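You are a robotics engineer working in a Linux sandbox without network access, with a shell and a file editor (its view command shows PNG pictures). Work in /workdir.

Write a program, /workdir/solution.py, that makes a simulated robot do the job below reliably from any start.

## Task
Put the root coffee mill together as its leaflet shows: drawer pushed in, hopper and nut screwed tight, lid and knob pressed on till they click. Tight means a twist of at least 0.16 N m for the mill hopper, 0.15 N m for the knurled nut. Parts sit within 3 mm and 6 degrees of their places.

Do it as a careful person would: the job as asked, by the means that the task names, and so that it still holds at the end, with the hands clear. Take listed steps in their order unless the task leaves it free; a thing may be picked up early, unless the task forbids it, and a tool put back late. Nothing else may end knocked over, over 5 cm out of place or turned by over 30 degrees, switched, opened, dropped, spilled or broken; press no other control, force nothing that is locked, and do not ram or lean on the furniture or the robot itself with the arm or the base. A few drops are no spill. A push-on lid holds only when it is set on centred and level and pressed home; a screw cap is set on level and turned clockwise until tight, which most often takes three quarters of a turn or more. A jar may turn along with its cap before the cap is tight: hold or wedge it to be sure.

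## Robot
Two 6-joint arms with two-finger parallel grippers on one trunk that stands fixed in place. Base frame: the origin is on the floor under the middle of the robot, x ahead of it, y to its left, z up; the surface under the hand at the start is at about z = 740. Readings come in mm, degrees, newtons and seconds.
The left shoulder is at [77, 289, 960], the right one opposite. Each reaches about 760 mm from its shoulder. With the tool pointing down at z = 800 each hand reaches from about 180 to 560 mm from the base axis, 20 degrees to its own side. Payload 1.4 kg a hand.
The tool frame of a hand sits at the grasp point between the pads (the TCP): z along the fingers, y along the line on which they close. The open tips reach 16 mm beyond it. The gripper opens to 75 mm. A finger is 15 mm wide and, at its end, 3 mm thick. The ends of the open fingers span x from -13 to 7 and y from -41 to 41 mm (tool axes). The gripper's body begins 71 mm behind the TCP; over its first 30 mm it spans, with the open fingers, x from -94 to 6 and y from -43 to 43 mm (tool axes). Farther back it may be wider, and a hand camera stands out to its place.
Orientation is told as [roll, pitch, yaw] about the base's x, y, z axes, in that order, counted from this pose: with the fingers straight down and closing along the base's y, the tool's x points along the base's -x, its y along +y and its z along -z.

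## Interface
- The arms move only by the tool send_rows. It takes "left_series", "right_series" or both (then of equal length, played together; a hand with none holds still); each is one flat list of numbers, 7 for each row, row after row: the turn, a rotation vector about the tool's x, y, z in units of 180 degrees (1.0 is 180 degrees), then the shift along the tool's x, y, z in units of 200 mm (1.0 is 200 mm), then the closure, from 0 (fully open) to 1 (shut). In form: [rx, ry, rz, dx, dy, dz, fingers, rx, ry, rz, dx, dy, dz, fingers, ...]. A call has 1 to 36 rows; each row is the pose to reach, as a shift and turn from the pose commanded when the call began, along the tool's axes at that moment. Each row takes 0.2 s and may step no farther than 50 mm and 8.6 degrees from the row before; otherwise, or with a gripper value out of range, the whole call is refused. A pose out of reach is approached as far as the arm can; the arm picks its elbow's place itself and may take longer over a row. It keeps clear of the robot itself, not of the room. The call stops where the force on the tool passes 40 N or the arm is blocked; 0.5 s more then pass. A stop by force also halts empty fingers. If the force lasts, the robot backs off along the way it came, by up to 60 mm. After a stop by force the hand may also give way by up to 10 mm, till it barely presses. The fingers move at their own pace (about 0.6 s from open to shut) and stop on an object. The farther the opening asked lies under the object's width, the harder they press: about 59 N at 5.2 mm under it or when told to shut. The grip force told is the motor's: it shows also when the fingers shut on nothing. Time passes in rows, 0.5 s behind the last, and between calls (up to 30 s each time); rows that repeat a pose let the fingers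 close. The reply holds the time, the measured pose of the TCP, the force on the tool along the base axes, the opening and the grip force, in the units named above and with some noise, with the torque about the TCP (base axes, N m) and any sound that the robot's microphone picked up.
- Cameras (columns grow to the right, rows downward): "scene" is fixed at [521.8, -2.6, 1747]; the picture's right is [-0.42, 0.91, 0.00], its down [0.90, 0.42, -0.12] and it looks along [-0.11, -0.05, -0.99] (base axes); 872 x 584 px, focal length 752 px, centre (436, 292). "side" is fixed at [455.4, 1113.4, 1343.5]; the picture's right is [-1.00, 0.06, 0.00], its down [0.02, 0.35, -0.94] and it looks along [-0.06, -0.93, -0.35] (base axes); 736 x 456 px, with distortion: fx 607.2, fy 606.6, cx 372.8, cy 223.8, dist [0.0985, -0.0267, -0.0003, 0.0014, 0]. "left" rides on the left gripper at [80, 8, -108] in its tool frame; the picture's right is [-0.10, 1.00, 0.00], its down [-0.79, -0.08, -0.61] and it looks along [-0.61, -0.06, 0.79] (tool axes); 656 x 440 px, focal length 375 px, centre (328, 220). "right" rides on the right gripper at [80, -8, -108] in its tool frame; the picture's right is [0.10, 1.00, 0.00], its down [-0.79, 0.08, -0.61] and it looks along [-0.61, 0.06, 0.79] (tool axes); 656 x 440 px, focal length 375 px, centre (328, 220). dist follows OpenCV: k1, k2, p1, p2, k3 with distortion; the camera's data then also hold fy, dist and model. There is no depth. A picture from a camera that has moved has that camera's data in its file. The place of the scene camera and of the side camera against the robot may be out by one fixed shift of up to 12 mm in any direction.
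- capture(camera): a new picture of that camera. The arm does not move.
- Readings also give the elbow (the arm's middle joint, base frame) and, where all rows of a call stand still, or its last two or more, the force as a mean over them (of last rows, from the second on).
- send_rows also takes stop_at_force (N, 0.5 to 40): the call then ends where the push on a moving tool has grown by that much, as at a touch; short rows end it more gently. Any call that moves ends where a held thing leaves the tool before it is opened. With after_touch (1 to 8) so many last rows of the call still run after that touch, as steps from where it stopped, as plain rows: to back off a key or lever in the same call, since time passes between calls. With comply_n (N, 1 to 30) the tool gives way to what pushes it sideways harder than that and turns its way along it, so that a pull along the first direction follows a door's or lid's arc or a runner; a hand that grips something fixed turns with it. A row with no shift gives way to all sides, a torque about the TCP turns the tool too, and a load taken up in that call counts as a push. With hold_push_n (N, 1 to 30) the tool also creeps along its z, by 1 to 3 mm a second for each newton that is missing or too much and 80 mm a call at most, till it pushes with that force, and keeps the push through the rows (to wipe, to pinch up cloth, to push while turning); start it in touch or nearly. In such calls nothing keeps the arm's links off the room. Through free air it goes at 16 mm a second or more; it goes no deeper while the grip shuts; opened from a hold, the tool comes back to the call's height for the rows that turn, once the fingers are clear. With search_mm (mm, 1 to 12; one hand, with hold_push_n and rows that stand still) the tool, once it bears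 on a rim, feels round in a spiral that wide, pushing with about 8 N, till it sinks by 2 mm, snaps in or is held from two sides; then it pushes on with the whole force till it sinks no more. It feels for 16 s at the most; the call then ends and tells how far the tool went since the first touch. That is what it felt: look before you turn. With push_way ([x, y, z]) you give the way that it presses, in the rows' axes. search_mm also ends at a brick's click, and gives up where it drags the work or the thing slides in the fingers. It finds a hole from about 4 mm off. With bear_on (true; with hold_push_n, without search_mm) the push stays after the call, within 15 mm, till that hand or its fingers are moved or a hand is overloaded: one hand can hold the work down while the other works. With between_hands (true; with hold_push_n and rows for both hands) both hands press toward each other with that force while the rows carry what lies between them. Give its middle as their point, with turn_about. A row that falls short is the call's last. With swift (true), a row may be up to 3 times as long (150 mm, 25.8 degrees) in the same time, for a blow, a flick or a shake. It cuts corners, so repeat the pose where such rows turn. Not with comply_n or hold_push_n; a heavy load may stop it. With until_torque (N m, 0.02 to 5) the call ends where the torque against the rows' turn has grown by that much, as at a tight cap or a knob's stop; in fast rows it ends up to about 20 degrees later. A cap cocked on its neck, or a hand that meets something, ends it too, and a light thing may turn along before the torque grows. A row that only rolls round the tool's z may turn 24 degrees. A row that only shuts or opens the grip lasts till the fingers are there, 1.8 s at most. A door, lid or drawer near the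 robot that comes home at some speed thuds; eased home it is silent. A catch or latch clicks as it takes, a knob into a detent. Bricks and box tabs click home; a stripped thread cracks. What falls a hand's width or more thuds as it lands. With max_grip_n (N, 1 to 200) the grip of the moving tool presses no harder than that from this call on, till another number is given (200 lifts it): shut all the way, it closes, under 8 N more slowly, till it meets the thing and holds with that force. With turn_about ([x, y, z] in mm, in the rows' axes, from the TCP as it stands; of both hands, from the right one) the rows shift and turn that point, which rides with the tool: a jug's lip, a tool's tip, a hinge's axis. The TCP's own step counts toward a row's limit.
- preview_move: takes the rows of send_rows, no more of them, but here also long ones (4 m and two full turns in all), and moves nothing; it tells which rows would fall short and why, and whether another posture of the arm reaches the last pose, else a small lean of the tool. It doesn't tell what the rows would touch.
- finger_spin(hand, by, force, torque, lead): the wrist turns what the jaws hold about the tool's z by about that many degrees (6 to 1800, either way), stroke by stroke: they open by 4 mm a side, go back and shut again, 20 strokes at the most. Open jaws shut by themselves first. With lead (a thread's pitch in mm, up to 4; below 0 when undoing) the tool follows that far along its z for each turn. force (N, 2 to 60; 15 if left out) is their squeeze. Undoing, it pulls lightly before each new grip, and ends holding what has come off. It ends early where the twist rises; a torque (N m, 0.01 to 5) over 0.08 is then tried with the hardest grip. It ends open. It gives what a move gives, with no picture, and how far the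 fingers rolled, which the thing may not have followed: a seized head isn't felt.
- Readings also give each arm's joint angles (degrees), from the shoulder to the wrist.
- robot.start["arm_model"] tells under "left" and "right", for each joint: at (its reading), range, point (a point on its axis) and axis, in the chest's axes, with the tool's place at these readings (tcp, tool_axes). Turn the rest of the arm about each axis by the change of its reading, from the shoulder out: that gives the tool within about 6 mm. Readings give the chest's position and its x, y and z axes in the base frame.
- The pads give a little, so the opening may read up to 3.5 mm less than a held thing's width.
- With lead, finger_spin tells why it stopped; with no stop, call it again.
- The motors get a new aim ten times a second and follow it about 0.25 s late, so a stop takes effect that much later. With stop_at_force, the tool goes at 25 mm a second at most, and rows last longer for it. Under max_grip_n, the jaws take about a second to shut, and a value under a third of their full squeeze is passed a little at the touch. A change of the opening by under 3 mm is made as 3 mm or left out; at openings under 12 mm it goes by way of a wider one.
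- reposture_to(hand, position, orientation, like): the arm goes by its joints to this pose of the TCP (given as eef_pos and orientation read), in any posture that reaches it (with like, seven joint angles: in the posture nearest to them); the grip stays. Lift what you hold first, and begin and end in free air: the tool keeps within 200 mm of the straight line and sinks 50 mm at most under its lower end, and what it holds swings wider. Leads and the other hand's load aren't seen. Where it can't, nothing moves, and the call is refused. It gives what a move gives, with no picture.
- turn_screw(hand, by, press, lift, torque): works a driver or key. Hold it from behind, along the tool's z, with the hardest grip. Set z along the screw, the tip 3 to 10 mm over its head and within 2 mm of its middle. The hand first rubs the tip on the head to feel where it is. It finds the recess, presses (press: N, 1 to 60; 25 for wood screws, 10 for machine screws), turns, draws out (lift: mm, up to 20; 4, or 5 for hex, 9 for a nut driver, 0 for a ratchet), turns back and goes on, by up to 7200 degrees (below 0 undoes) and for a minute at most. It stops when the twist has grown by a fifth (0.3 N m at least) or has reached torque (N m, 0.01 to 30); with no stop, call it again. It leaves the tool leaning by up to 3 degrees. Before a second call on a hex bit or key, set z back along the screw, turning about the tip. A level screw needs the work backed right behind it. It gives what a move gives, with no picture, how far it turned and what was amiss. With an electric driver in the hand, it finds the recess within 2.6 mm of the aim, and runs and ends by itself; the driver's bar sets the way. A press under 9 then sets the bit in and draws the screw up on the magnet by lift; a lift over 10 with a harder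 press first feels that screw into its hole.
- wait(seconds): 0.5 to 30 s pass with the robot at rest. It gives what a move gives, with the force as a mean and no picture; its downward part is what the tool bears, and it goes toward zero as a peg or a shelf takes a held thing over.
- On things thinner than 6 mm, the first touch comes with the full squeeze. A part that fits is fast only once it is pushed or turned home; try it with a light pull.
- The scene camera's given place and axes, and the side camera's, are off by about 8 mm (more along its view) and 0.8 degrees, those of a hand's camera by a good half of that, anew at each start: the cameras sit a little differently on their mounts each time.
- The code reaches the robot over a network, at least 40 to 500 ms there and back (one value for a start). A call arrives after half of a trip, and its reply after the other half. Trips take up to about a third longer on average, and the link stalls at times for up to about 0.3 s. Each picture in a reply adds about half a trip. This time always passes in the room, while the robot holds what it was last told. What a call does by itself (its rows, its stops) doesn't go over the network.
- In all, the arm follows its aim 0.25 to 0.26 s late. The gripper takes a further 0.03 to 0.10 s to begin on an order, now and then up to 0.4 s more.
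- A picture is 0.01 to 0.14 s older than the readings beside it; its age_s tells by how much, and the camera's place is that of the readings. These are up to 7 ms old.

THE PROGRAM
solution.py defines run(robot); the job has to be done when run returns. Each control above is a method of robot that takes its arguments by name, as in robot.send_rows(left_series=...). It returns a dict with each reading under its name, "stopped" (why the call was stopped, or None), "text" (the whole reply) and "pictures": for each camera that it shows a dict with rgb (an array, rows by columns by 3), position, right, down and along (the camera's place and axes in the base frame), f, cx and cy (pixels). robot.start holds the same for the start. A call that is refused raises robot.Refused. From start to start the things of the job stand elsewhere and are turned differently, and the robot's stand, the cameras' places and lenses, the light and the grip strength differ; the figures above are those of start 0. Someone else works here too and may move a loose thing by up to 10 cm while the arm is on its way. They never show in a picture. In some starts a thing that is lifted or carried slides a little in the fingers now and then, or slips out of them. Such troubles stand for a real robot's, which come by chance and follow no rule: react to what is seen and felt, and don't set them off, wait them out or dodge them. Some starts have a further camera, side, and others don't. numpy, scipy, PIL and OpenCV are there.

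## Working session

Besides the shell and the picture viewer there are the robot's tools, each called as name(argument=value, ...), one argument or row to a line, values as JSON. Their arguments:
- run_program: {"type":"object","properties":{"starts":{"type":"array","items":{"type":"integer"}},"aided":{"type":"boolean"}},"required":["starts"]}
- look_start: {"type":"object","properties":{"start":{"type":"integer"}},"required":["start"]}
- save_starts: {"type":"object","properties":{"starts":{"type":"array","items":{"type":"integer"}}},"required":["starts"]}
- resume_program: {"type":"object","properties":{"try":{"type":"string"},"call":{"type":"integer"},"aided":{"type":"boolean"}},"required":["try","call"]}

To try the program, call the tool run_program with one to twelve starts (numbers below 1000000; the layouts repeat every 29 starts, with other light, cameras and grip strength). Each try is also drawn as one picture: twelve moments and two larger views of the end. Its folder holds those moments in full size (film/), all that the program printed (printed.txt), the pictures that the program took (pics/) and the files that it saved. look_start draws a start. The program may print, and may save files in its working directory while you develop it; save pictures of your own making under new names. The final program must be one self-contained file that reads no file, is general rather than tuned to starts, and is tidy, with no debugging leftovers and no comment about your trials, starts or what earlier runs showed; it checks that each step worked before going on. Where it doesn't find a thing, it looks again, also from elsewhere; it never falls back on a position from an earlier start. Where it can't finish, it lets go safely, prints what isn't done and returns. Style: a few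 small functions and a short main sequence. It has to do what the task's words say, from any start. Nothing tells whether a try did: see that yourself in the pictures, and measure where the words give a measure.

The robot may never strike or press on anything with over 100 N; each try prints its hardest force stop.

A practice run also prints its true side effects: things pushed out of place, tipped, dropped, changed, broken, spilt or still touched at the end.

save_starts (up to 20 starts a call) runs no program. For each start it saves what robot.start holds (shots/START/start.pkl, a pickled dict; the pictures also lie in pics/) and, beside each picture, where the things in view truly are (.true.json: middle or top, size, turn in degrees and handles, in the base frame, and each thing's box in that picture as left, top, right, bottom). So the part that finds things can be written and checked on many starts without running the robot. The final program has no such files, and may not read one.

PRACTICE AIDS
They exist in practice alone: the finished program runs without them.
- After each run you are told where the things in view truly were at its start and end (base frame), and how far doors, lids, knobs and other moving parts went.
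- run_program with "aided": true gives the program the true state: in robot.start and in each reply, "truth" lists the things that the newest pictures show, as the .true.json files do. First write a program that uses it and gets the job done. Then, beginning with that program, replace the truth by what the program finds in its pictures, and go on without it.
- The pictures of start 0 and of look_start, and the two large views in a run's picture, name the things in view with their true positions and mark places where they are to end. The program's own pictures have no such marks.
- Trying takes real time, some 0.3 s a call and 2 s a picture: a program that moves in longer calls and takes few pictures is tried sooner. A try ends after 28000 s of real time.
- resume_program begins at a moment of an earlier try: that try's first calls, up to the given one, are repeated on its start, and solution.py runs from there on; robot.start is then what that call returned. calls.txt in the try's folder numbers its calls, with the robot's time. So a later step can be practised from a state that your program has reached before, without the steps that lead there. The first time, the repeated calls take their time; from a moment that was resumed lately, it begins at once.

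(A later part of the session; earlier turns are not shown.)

View /tmp/scenes0.png

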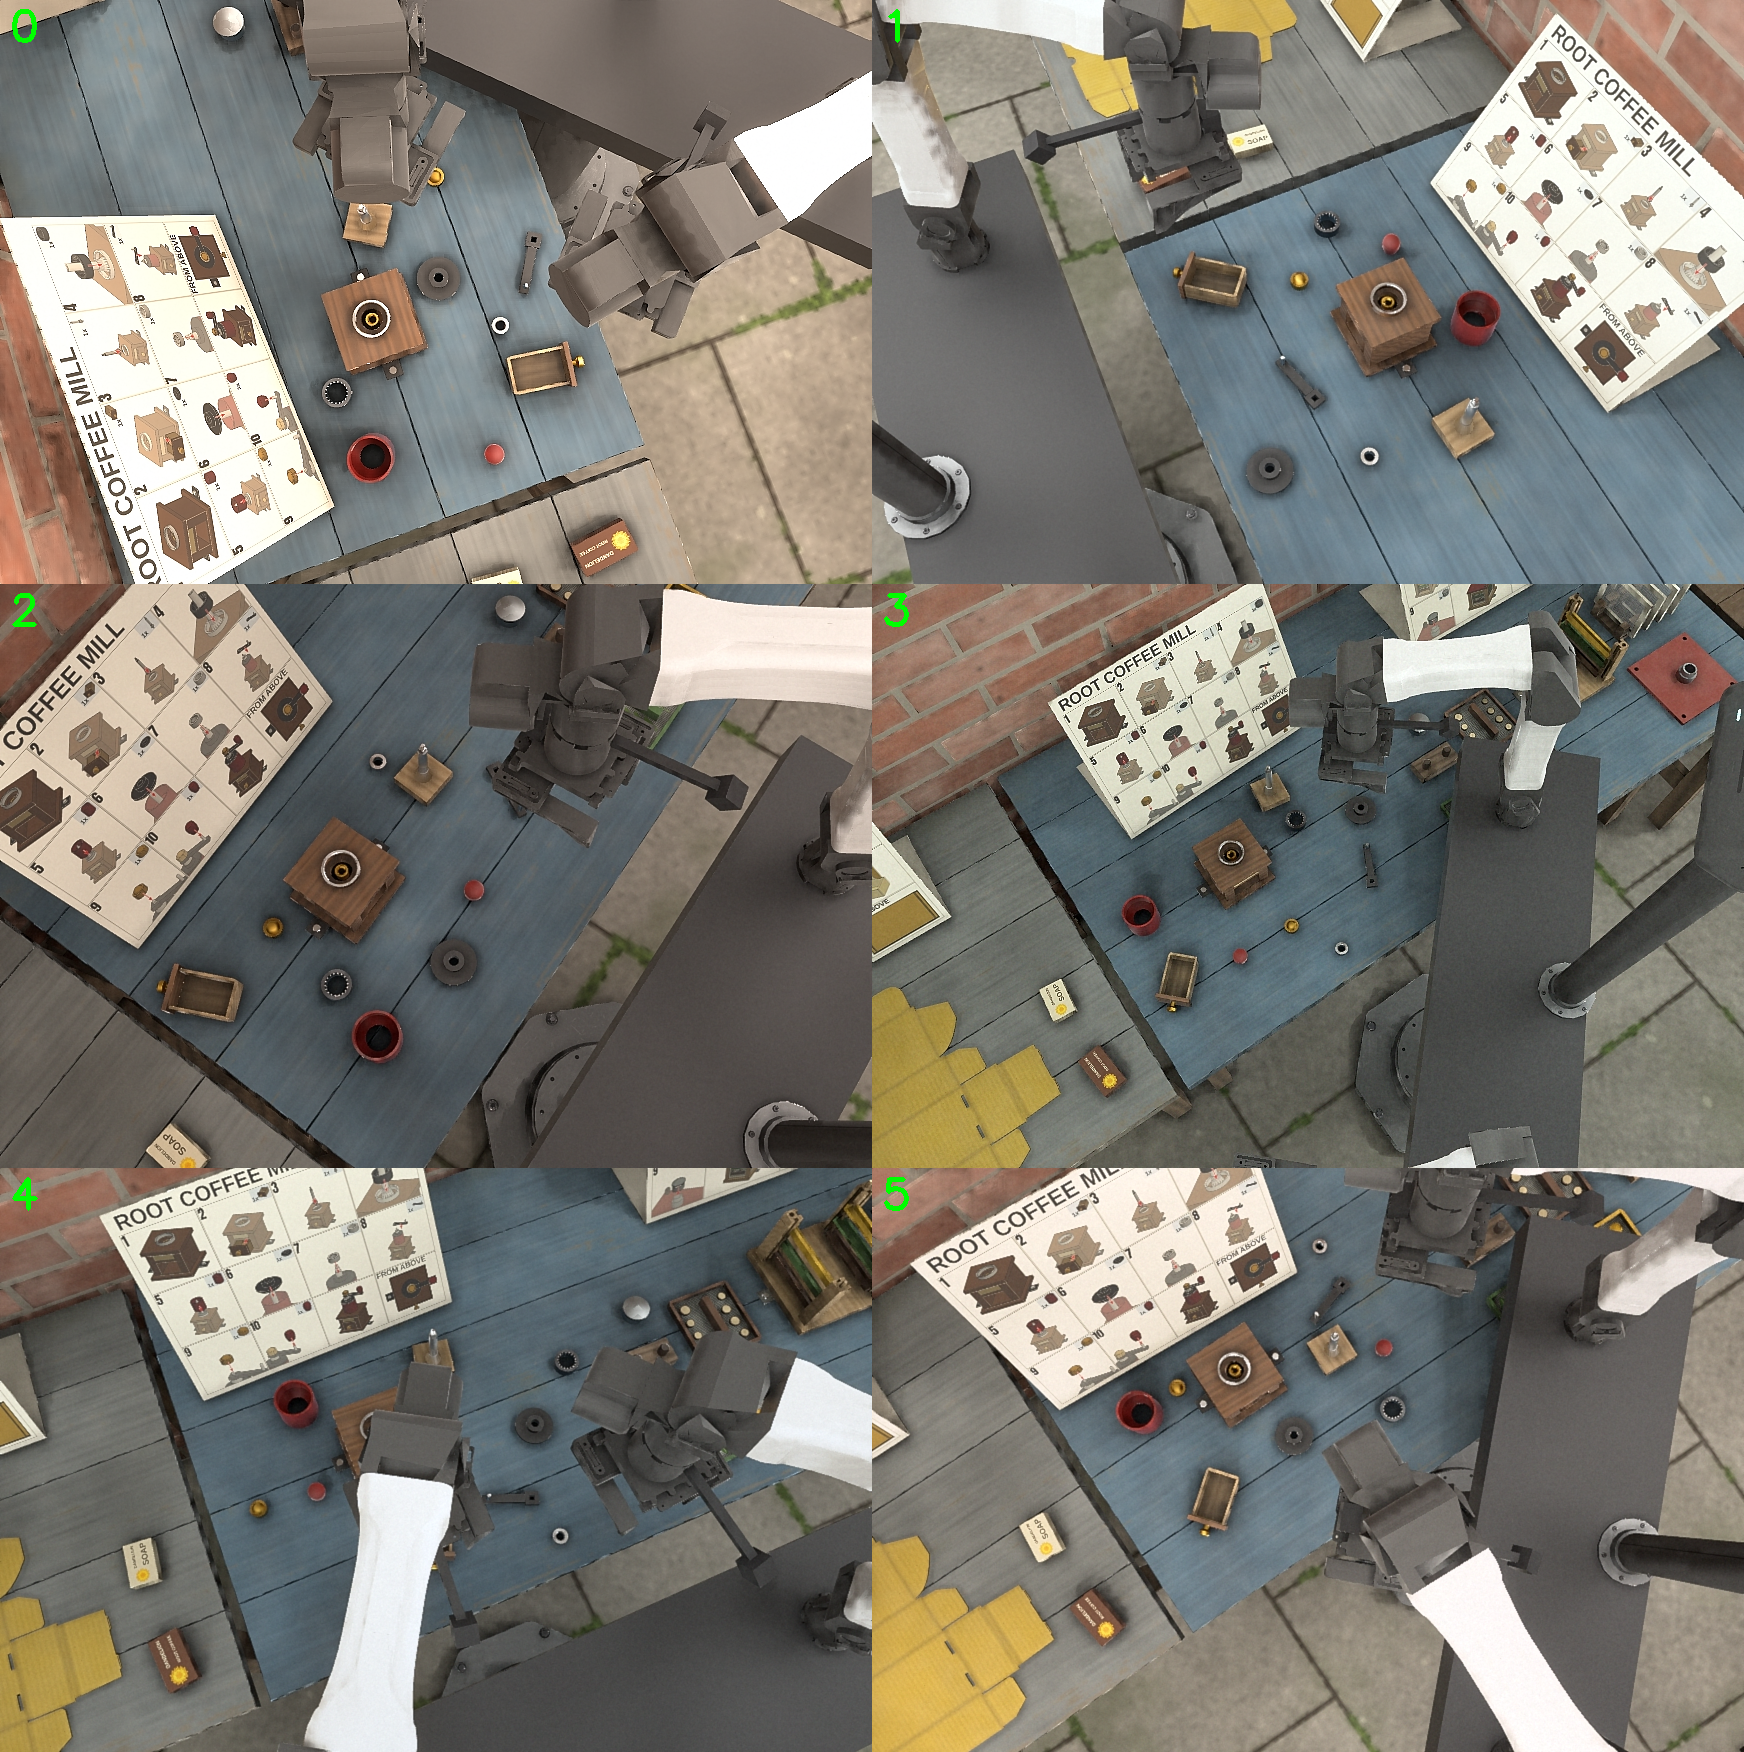

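View /tmp/scenes1.png

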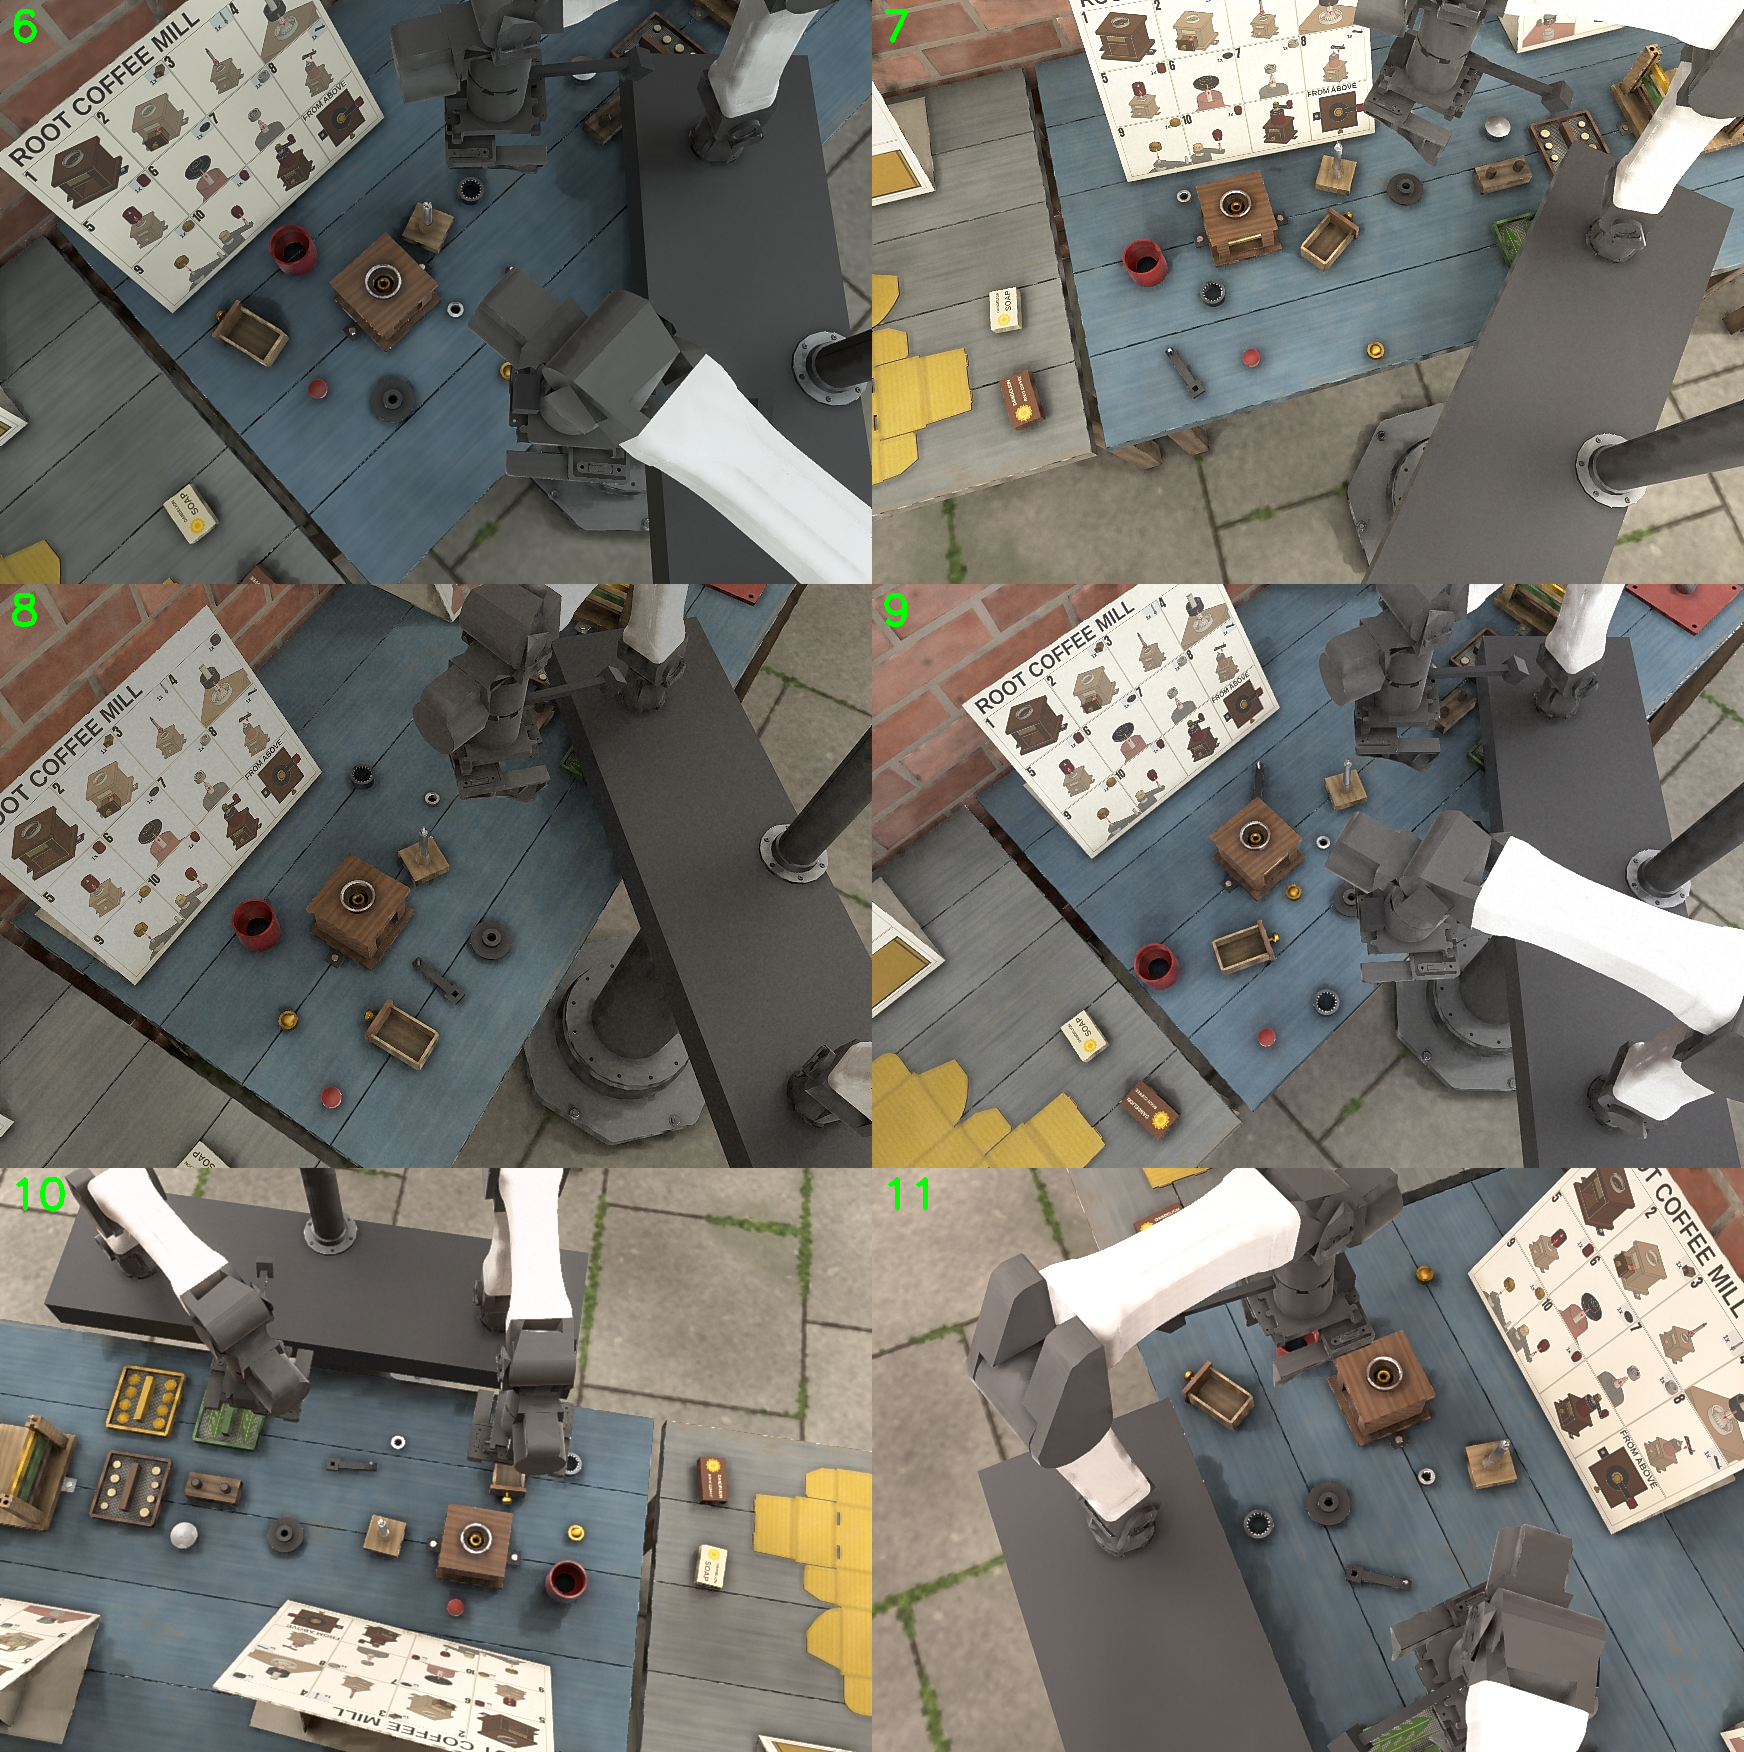

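```bash
mkdir -p /workdir/dev; cd /workdir; cat > dev/lib0.py <<'E'
import numpy as np, cv2, pickle
from scipy.spatial.transform import Rotation as Rot
R0=np.diag([-1.,1,-1])
def ori2R(o): return Rot.from_euler('xyz',o,degrees=True).as_matrix()@R0
def R2ori(R): return Rot.from_matrix(R@R0).as_euler('xyz',degrees=True)
class Arm:
    def __init__(s,robot,side):
        s.r=robot; s.side=side; s.last=robot.start
        s.p=np.array(robot.start[side+'_eef_pos']); s.R=ori2R(robot.start[side+'_orientation']); s.g=0.
    def rows(s,poses,**kw):
        ser=[]
        for p,R,g in poses:
            ser+=list(Rot.from_matrix(s.R.T@R).as_rotvec()/np.pi)+list(s.R.T@(p-s.p)/200)+[g]
        out=s.r.send_rows(**{s.side+'_series':[float(v) for v in ser]},**kw)
        s.p,s.R,s.g=poses[-1]; s.last=out
        return out
    def go(s,p,R=None,g=None,step=30,rstep=8,hold=0,**kw):
        p=np.array(p,float); R=s.R if R is None else R; g=s.g if g is None else g
        rv=Rot.from_matrix(s.R.T@R).as_rotvec()
        n=max(1,int(np.ceil(max(np.linalg.norm(p-s.p)/step,np.degrees(np.linalg.norm(rv))/rstep))))
        P=[(s.p+(p-s.p)*i/n,s.R@Rot.from_rotvec(rv*i/n).as_matrix(),g) for i in range(1,n+1)]+[(p,R,g)]*hold
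        for i in range(0,len(P),36): out=s.rows(P[i:i+36],**kw)
        return out
E
cat dev/lib0.py > solution.py; cat >> solution.py <<'E'
def run(robot):
    a=Arm(robot,'right')
    o=a.go([400,-150,1000],ori2R([0,-20,-41]))
    print(o['text']); print(o.keys(), o['pictures'].keys())
    c=np.array([640,-257,873.])
    n=np.array([-0.755,0.656,0]); t=np.array([-0.656,-0.755,0])
    for u in (-130,0,130):
        for z,d in ((960,125),(880,165)):
            o=a.go(c+n*d+t*u+[0,0,z-873],ori2R([0,-25,-41]))
            o=robot.capture(camera='right')
            print(o['text'][:300])
    print(o['text'])
E
```

```text
(no output)
```

run_program(
  starts=[0],
  aided=true,
)

```text
start 0: the program ran to its end; ended at 11 s after 13 calls; force stops 0; side effects: none; picture: runs/003_start0/film.png
truly, at the start (base frame, mm): mill drawer middle [452.0, 117.0, 758.0], turned -143.0 degrees; burr spindle middle [376.0, -180.0, 794.0], turned -166.0 degrees; ring burr middle [597.0, -118.0, 748.0], turned 80.0 degrees; spacer ring middle [425.0, 39.0, 744.0], turned -42.0 degrees; mill crank middle [332.0, 39.0, 753.0], turned 14.0 degrees; mill hopper middle [651.0, -40.0, 765.0], turned -172.0 degrees; hopper lid middle [403.0, -62.0, 749.0], turned -170.0 degrees; knurled nut middle [280.0, -126.0, 748.0], turned 88.0 degrees; crank knob middle [581.0, 102.0, 754.0], turned -159.0 degrees; spindle block middle [376.0, -180.0, 748.0], turned -166.0 degrees; roof peg middle [181.0, -380.0, 760.0], turned -135.0 degrees; peg block middle [164.0, -397.0, 751.0], turned -135.0 degrees; coffee mill leaflet middle [665.0, -279.0, 873.0], turned -131.0 degrees; vent cowl middle [206.0, -475.0, 755.0], turned -135.0 degrees; root coffee carton middle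 [627.0, 278.0, 750.0], turned -38.0 degrees
truly, at the end (base frame, mm): mill drawer middle [452.0, 117.0, 758.0], turned -143.0 degrees; burr spindle middle [376.0, -180.0, 794.0], turned -166.0 degrees; ring burr middle [597.0, -118.0, 748.0], turned 80.0 degrees; spacer ring middle [425.0, 39.0, 744.0], turned -42.0 degrees; mill crank middle [332.0, 39.0, 753.0], turned 14.0 degrees; mill hopper middle [651.0, -40.0, 765.0], turned -172.0 degrees; hopper lid middle [403.0, -62.0, 749.0], turned -170.0 degrees; knurled nut middle [280.0, -126.0, 748.0], turned 88.0 degrees; crank knob middle [581.0, 102.0, 754.0], turned -159.0 degrees; spindle block middle [376.0, -180.0, 748.0], turned -166.0 degrees; roof peg middle [181.0, -380.0, 760.0], turned -135.0 degrees; peg block middle [164.0, -397.0, 751.0], turned -135.0 degrees; vent cowl middle [206.0, -475.0, 755.0], turned -135.0 degrees; root drying tray middle [83.0, -507.0, 751.0], turned -135.0 degrees; coffee mill leaflet middle [665.0, -279.0, 873.0], turned -131.0 degrees; root coffee carton middle [627.0, 278.0, 750.0], turned -38.0 degrees
t: 1.9
left_eef_pos: [310.7, 113.1, 994.1]
left_orientation: [-0.8, 0.2, -0.7]
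left_contact_force: [0.4, 0.4, 0.4]
left_ft_torque: [0.01, -0.05, 0.0]
left_finger_gap: 74.9
left_grip_force: 0.0
left_joint angles: [32.1, 17.0, 0.0, 81.9, 80.9, 89.2, 31.5]
left_elbow: [141.9, 248.1, 1212.0]
right_eef_pos: [391.9, -149.0, 1000.4]
right_orientation: [-0.7, -18.5, -39.1]
right_contact_force: [-6.3, -2.9, -3.7]
right_ft_torque: [0.05, 0.12, 0.07]
right_finger_gap: 74.9
right_grip_force: 0.0
right_joint angles: [26.2, 18.2, 0.0, 77.8, 76.8, 107.1, 64.3]
right_elbow: [152.0, -254.8, 1211.0]
right joints allow a turn about the tool's z of: [50.0, -190.0]
chest position: [0.1, -0.2, 960.1]
chest axes: [[1.0, 0.0, 0.0], [0.0, 1.0, 0.0], [0.0, 0.0, 1.0]]
dict_keys(['stopped', 'text', 't', 'left_eef_pos', 'left_orientation', 'left_contact_force', 'left_ft_torque', 'left_finger_gap', 'left_grip_force', 'left_joint angles', 'left_elbow', 'right_eef_pos', 'right_orientation', 'right_contact_force', 'right_ft_torque', 'right_finger_gap', 'right_grip_force', 'right_joint angles', 'right_elbow', "right joints allow a turn about the tool's z of", 'chest position', 'chest axes', 'truth', 'pictures']) dict_keys([])
taken
taken
taken
taken
taken
taken
taken
```

```bash
cd /workdir; ls -R runs/003_start0 | head -50; cat runs/003_start0/calls.txt | cut -c1-200; cat runs/003_start0/pics/*right.json | head -c 600; python3 -c "
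import cv2,glob,numpy as np
f=sorted(glob.glob('runs/003_start0/pics/*right.png'))[-6:]
im=[cv2.imread(x) for x in f]
cv2.imwrite('/tmp/a.png',np.vstack([np.hstack(im[i:i+2]) for i in (0,2,4)]))"
```

```text
runs/003_start0:
calls.txt
film
film.png
pics
printed.txt
solution.py

runs/003_start0/film:
00_0s.png
01_0s.png
02_0s.png
03_7s.png
04_7s.png
05_7s.png
06_7s.png
07_7s.png
08_7s.png
09_11s.png
10_11s.png
11_11s.png

runs/003_start0/pics:
000_left.json
000_left.png
000_right.json
000_right.png
000_scene.json
000_scene.png
000_side.json
000_side.png
003_right.json
003_right.png
005_right.json
005_right.png
008_right.json
008_right.png
010_right.json
010_right.png
012_right.json
012_right.png
014_right.json
014_right.png
1 1.9 s send_rows
2 3.5 s send_rows
3 3.5 s capture
4 4.8 s send_rows
5 4.8 s capture
6 6.7 s send_rows
7 6.7 s capture
8 8.0 s send_rows
9 8.0 s capture
10 9.8 s send_rows
11 9.9 s capture
12 11.1 s send_rows
13 11.2 s capture
{"position": [219.6, -159.6, 1130.5], "right": [-0.1017, 0.9948, 0.0028], "down": [0.772, 0.0771, 0.6309], "along": [0.6274, 0.0663, -0.7758], "f": 374.7, "cx": 328.0, "cy": 220.0, "age_s": 0.024}{"position": [407.7, -45.8, 1055.6], "right": [0.5808, 0.814, -0.0123], "down": [0.4181, -0.2853, 0.8625], "along": [0.6985, -0.506, -0.506], "f": 374.7, "cx": 328.0, "cy": 220.0, "age_s": 0.026}{"position": [374.6, -22.4, 967.0], "right": [0.5707, 0.8179, -0.074], "down": [0.4726, -0.2535, 0.844], "along": [0.6715, -0.5167, -0.5312], "f": 374.7, "cx": 328.0, "cy": 220.0, "age_s": 0.044}{"position": [
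```

View /tmp/a.png

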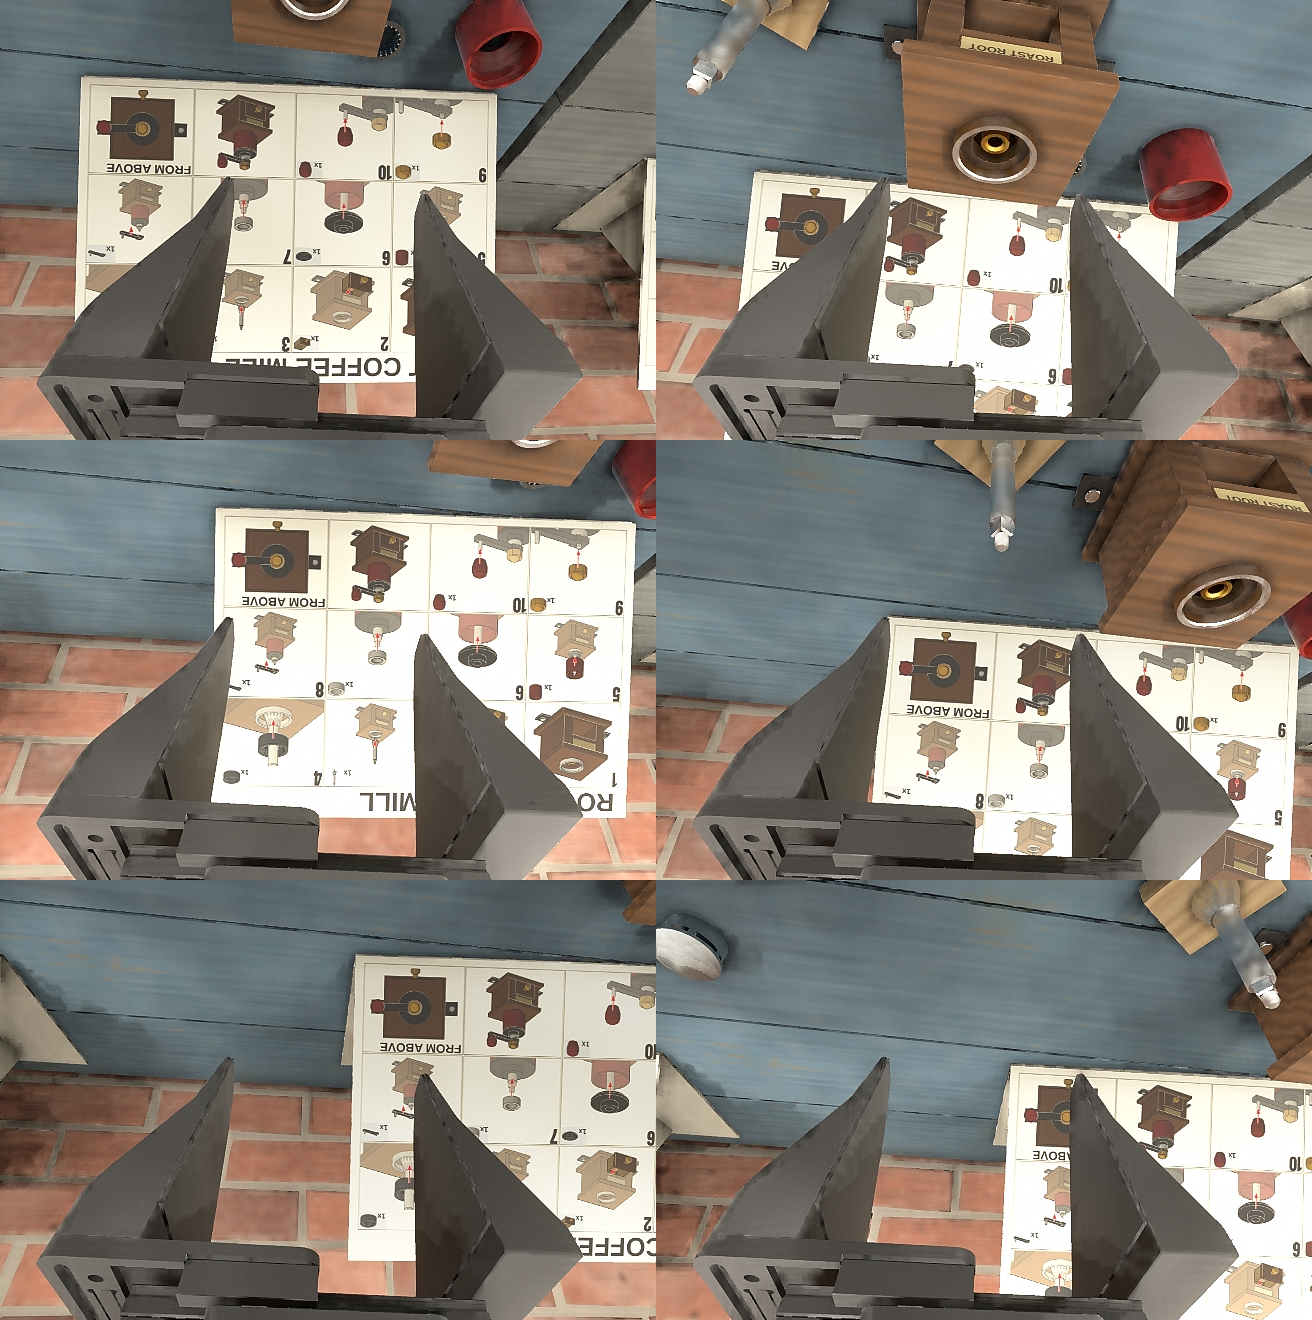

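```bash
cd /workdir; cat dev/lib0.py > solution.py; cat >> solution.py <<'E'
def run(robot):
    a=Arm(robot,'right')
    o=a.go([400,-150,1000],ori2R([0,-20,-41]))
    c=np.array([665,-279,873.])
    n=np.array([-0.755,0.656,0]); t=np.array([-0.656,-0.755,0])
    for u in (-90,110):
        for z,d in ((985,55),(920,80),(865,100)):
            o=a.go(c+n*d+t*u+[0,0,z-873],ori2R([0,-25,-41]),hold=1)
            o=robot.capture(camera='right')
        a.go(c+n*100+t*u+[0,0,985-873])
E
```

```text
(no output)
```

run_program(
  starts=[0],
)

```text
start 0: the program ran to its end; ended at 14 s after 15 calls; force stops 0; side effects: none; picture: runs/004_start0/film.png
truly, at the start (base frame, mm): mill drawer middle [452.0, 117.0, 758.0], turned -143.0 degrees; burr spindle middle [376.0, -180.0, 794.0], turned -166.0 degrees; ring burr middle [597.0, -118.0, 748.0], turned 80.0 degrees; spacer ring middle [425.0, 39.0, 744.0], turned -42.0 degrees; mill crank middle [332.0, 39.0, 753.0], turned 14.0 degrees; mill hopper middle [651.0, -40.0, 765.0], turned -172.0 degrees; hopper lid middle [403.0, -62.0, 749.0], turned -170.0 degrees; knurled nut middle [280.0, -126.0, 748.0], turned 88.0 degrees; crank knob middle [581.0, 102.0, 754.0], turned -159.0 degrees; spindle block middle [376.0, -180.0, 748.0], turned -166.0 degrees; roof peg middle [181.0, -380.0, 760.0], turned -135.0 degrees; peg block middle [164.0, -397.0, 751.0], turned -135.0 degrees; coffee mill leaflet middle [665.0, -279.0, 873.0], turned -131.0 degrees; vent cowl middle [206.0, -475.0, 755.0], turned -135.0 degrees; root coffee carton middle [627.0, 278.0, 750.0], turned -38.0 degrees
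truly, at the end (base frame, mm): mill drawer middle [452.0, 117.0, 758.0], turned -143.0 degrees; burr spindle middle [376.0, -180.0, 794.0], turned -166.0 degrees; ring burr middle [597.0, -118.0, 748.0], turned 80.0 degrees; spacer ring middle [425.0, 39.0, 744.0], turned -42.0 degrees; mill crank middle [332.0, 39.0, 753.0], turned 14.0 degrees; mill hopper middle [651.0, -40.0, 765.0], turned -172.0 degrees; hopper lid middle [403.0, -62.0, 749.0], turned -170.0 degrees; knurled nut middle [280.0, -126.0, 748.0], turned 88.0 degrees; crank knob middle [581.0, 102.0, 754.0], turned -159.0 degrees; spindle block middle [376.0, -180.0, 748.0], turned -166.0 degrees; roof peg middle [181.0, -380.0, 760.0], turned -135.0 degrees; peg block middle [164.0, -397.0, 751.0], turned -135.0 degrees; vent cowl middle [206.0, -475.0, 755.0], turned -135.0 degrees; coffee mill leaflet middle [665.0, -279.0, 873.0], turned -131.0 degrees; root drying tray middle [83.0, -507.0, 751.0], turned -135.0 degrees; root coffee carton middle [627.0, 278.0, 750.0], turned -38.0 degrees
```

```bash
cd /workdir; python3 -c "
import cv2,glob,numpy as np
f=sorted(glob.glob('runs/004_start0/pics/*right.png'))[-6:]
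im=[cv2.resize(cv2.imread(x)[:330,60:600][::-1,::-1],None,fx=1.5,fy=1.5,interpolation=cv2.INTER_CUBIC) for x in f]
cv2.imwrite('/tmp/a.png',np.hstack([np.vstack(im[i:i+3]) for i in (0,3)]))"
```

```text
(no output)
```

View /tmp/a.png

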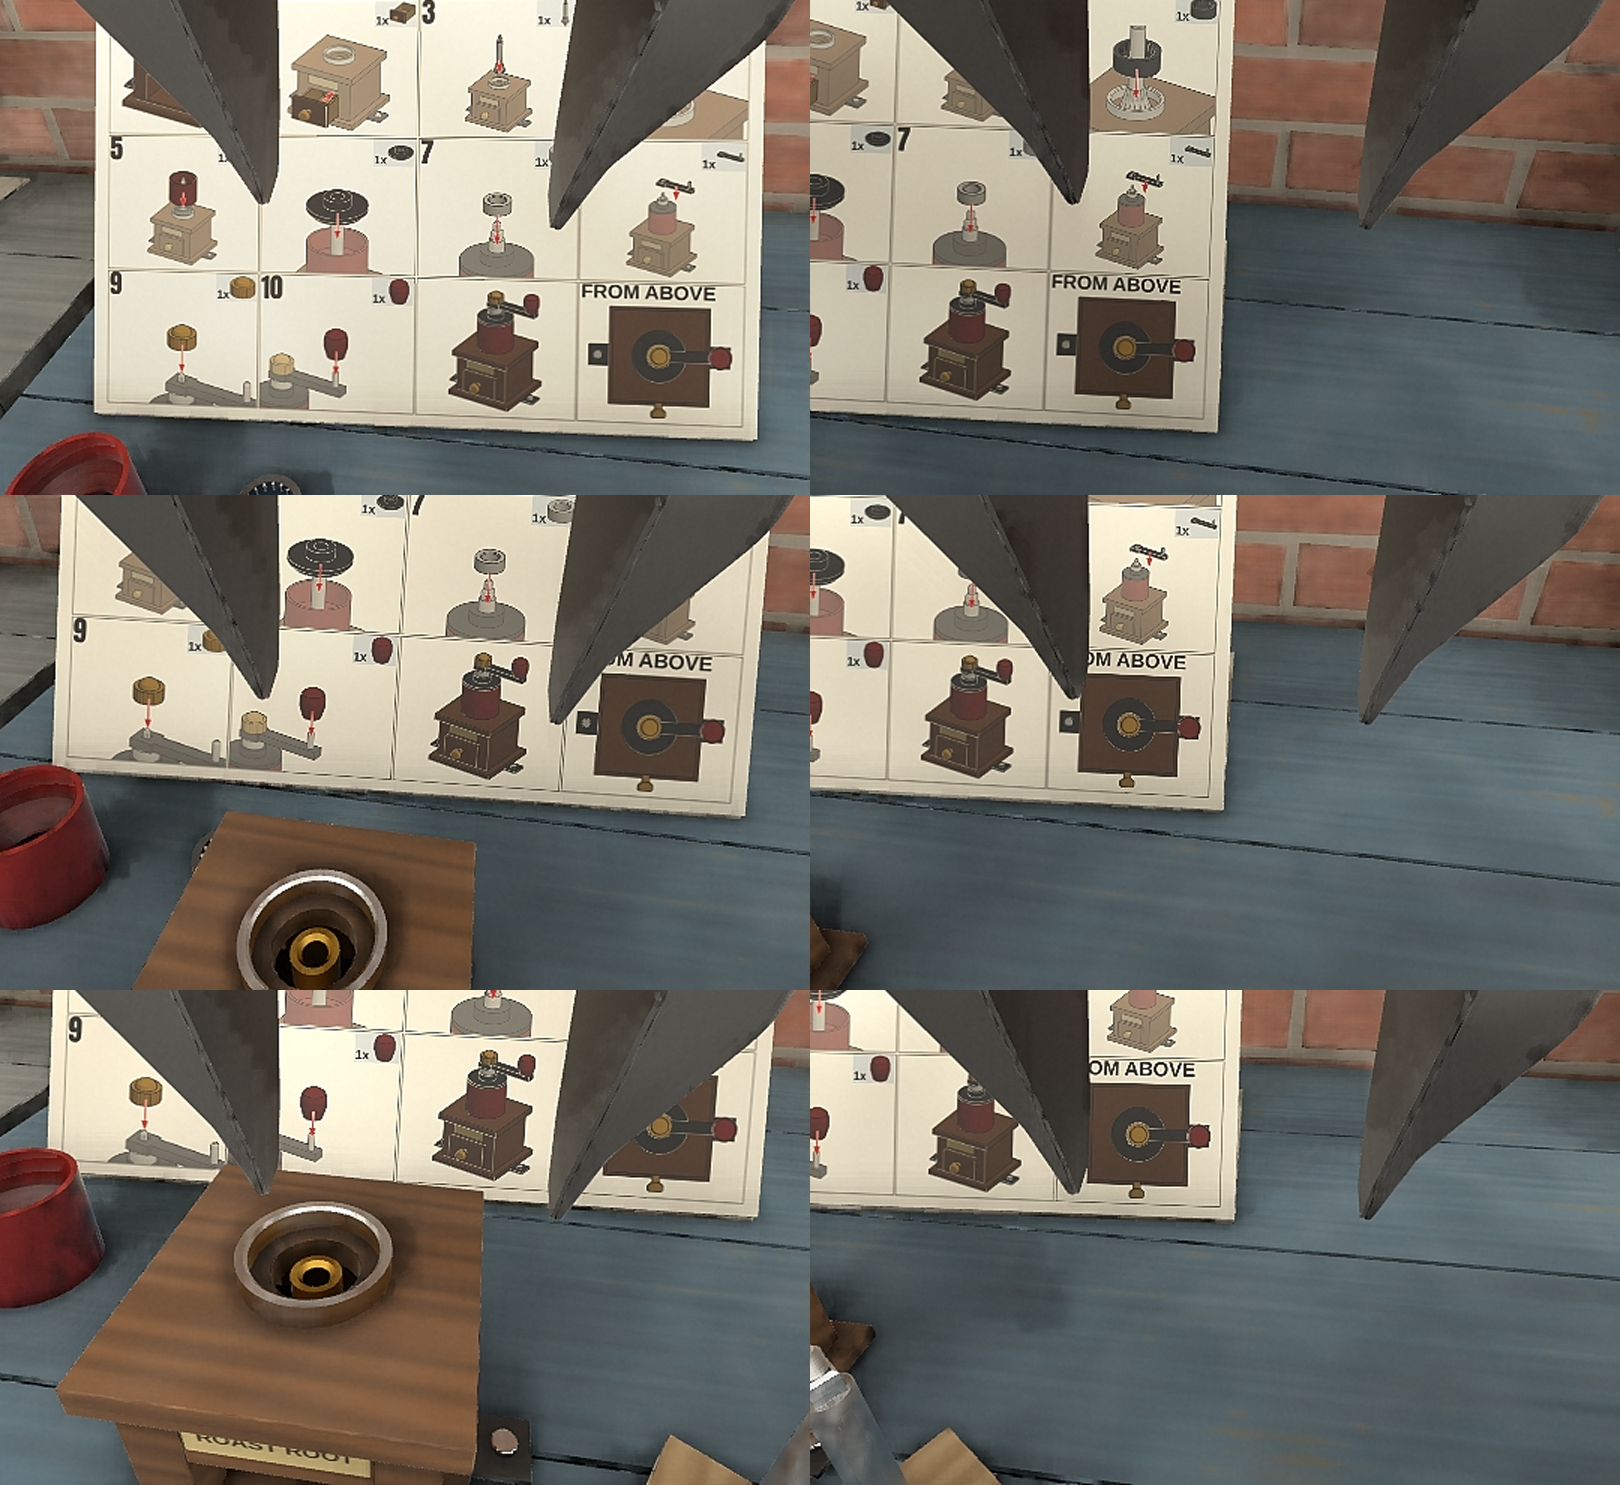

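View /workdir/runs/004_start0/film.png

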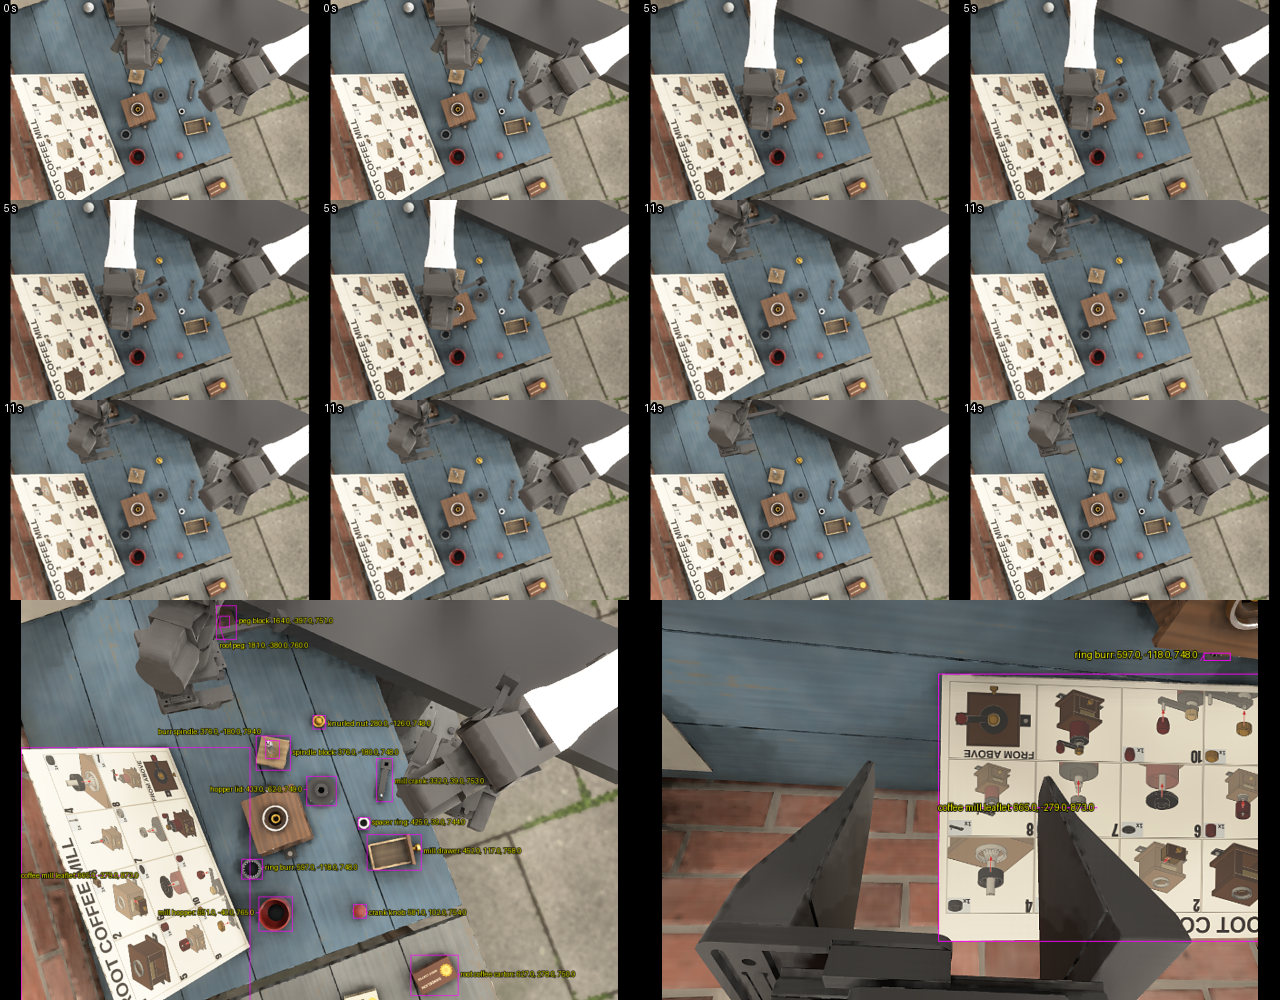

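```bash
cd /workdir; python3 - <<'E'
import pickle,numpy as np,json
for s in range(29):
    d=pickle.load(open(f'shots/{s}/start.pkl','rb'))
    p=d['pictures']
    sc=p['scene']
    print(s,'L',d['left_eef_pos'],'R',d['right_eef_pos'],'chest',d['chest position'],'scene',sc['position'],sc['f'],sc['rgb'].shape[:2],'dist' in sc,'side' in p,'hand',p['left']['f'],p['right']['f'],p['left']['rgb'].shape[:2],'dist' in p['left'],'dist' in p['right'])
E
```

```text
0 L [310.8, 113.2, 994.1] R [301.8, -150.8, 1024.4] chest [0.1, -0.2, 960.1] scene [ 521.8   -2.6 1747. ] 752.4 (584, 872) False True hand 374.7 374.7 (440, 656) False False
1 L [286.3, 171.3, 992.1] R [287.6, -428.5, 988.6] chest [-0.2, -0.2, 960.0] scene [ 224.3 -385.6 1724.2] 802.3 (584, 872) False True hand 374.7 374.7 (440, 656) False False
2 L [256.4, 472.6, 989.6] R [301.5, -139.3, 1012.9] chest [-0.1, -0.0, 959.9] scene [ 278.1  190.2 1766.9] 802.3 (584, 872) False True hand 374.7 374.7 (440, 656) False False
3 L [301.1, 394.8, 991.3] R [295.5, -261.2, 992.2] chest [0.1, 0.1, 960.0] scene [ 305.7  371.9 2090.3] 802.3 (584, 872) False True hand 374.7 374.7 (440, 656) False False
4 L [304.1, 131.3, 992.7] R [250.4, -102.3, 1017.1] chest [-0.1, 0.2, 960.1] scene [ 187.3  178.3 1722.6] 686.1 (584, 872) False True hand 374.7 374.7 (440, 656) False False
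5 L [271.5, 29.2, 994.3] R [276.8, -281.3, 1030.4] chest [-0.1, -0.0, 960.0] scene [ 409.6   28.4 1741.1] 650.8 (584, 872) False True hand 374.7 374.7 (440, 656) False False
6 L [260.9, 71.9, 1024.2] R [321.2, -228.4, 992.5] chest [0.1, -0.1, 960.0] scene [ 417.7  165.1 1693.7] 694.4 (584, 872) False True hand 374.7 374.7 (440, 656) False False
7 L [279.6, 434.4, 990.2] R [318.3, -232.8, 1029.2] chest [0.1, -0.1, 960.1] scene [ 240.9  276.2 1751.4] 683.9 (584, 872) False True hand 374.7 374.7 (440, 656) False False
8 L [268.0, 455.3, 990.0] R [309.9, -121.9, 992.3] chest [0.1, 0.0, 960.0] scene [ 538.5  369.9 1746. ] 771.5 (584, 872) False True hand 374.7 374.7 (440, 656) False False
9 L [305.6, 135.9, 994.6] R [300.4, -141.4, 992.5] chest [-0.0, 0.1, 960.1] scene [ 453.2  359.7 1731.5] 662.2 (584, 872) False True hand 374.7 374.7 (440, 656) False False
10 L [299.1, 351.4, 992.6] R [270.3, 9.7, 994.3] chest [-0.0, 0.0, 960.1] scene [ 716.   309.8 2006.9] 802.3 (584, 872) False True hand 374.7 374.7 (440, 656) False False
11 L [277.5, 386.4, 992.0] R [271.7, 9.0, 993.0] chest [-0.1, 0.1, 959.8] scene [ 179.1   35.3 1763.6] 790.6 (584, 872) False True hand 374.7 374.7 (440, 656) False False
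12 L [250.8, 103.6, 1031.1] R [247.4, -124.9, 1036.2] chest [-0.0, -0.1, 960.1] scene [ 537.4 -217.  1702.2] 802.3 (584, 872) False True hand 374.7 374.7 (440, 656) False False
13 L [269.4, 45.3, 994.5] R [327.0, -220.4, 992.0] chest [-0.0, 0.1, 960.0] scene [  81.1  181.5 2045.3] 802.3 (584, 872) False True hand 374.7 374.7 (440, 656) False False
14 L [259.1, 77.8, 993.3] R [344.7, -268.7, 992.1] chest [0.2, -0.1, 960.0] scene [ 454.7   81.2 1772.4] 655.4 (584, 872) False True hand 374.7 374.7 (440, 656) False False
15 L [314.1, 406.0, 992.0] R [270.2, 4.8, 993.5] chest [-0.0, -0.0, 959.9] scene [ 230.1  158.1 1749.2] 562.8 (584, 872) False True hand 374.7 374.7 (440, 656) False False
16 L [266.6, 62.4, 993.4] R [240.9, -487.5, 1014.5] chest [0.1, 0.0, 960.0] scene [ 337.7  131.3 1777.6] 717.0 (584, 872) False True hand 374.7 374.7 (440, 656) False False
17 L [306.6, 439.3, 992.4] R [395.9, -303.6, 883.0] chest [-0.0, -0.1, 960.1] scene [-103.6 -166.6 2150.5] 802.3 (584, 872) False True hand 374.7 374.7 (440, 656) False False
18 L [281.2, 431.1, 990.0] R [321.6, -227.7, 992.3] chest [-0.1, 0.1, 959.9] scene [ 340.8  227.1 1791.5] 752.8 (584, 872) False True hand 374.7 374.7 (440, 656) False False
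19 L [317.1, 355.5, 992.4] R [397.5, -303.1, 883.0] chest [0.1, -0.1, 960.0] scene [ 560.8  107.7 1846. ] 802.3 (584, 872) False True hand 374.7 374.7 (440, 656) False False
20 L [292.2, 409.2, 989.9] R [283.4, -175.5, 992.0] chest [-0.0, 0.0, 959.9] scene [ 383.6  -79.8 1796.2] 597.7 (584, 872) False True hand 374.7 374.7 (440, 656) False False
21 L [267.9, 50.1, 993.8] R [329.2, -218.4, 992.3] chest [0.2, -0.1, 960.0] scene [ 438.6  234.9 1714.9] 792.6 (584, 872) False True hand 374.7 374.7 (440, 656) False False
22 L [306.3, 129.2, 992.9] R [288.7, -166.6, 991.4] chest [0.0, 0.1, 960.1] scene [ 339.2  206.3 1740.2] 802.3 (584, 872) False True hand 374.7 374.7 (440, 656) False False
23 L [288.2, 425.9, 991.8] R [289.8, -162.9, 992.5] chest [-0.0, -0.1, 960.1] scene [ 164.3  110.7 1787.5] 650.3 (584, 872) False True hand 374.7 374.7 (440, 656) False False
24 L [271.2, 33.8, 994.4] R [277.3, -280.6, 991.8] chest [0.1, 0.1, 959.9] scene [ 302.9   56.3 1774.9] 802.3 (584, 872) False True hand 374.7 374.7 (440, 656) False False
25 L [272.2, 20.0, 995.2] R [307.9, -245.7, 1012.6] chest [-0.2, 0.0, 959.9] scene [ 653.  -123.1 1696.8] 686.3 (584, 872) False True hand 374.7 374.7 (440, 656) False False
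26 L [263.1, 74.7, 1013.5] R [296.9, -149.2, 992.4] chest [0.1, -0.0, 960.0] scene [ 576.   267.1 1706.6] 802.3 (584, 872) False True hand 374.7 374.7 (440, 656) False False
27 L [265.8, 61.9, 994.2] R [284.1, -174.6, 991.6] chest [-0.0, 0.0, 960.0] scene [ 344.9  254.4 2051.7] 802.3 (584, 872) False True hand 374.7 374.7 (440, 656) False False
28 L [263.0, 71.9, 993.7] R [232.4, -494.8, 989.9] chest [-0.0, -0.1, 959.9] scene [ 348.3   44.1 1794.5] 572.3 (584, 872) False True hand 374.7 374.7 (440, 656) False False
```

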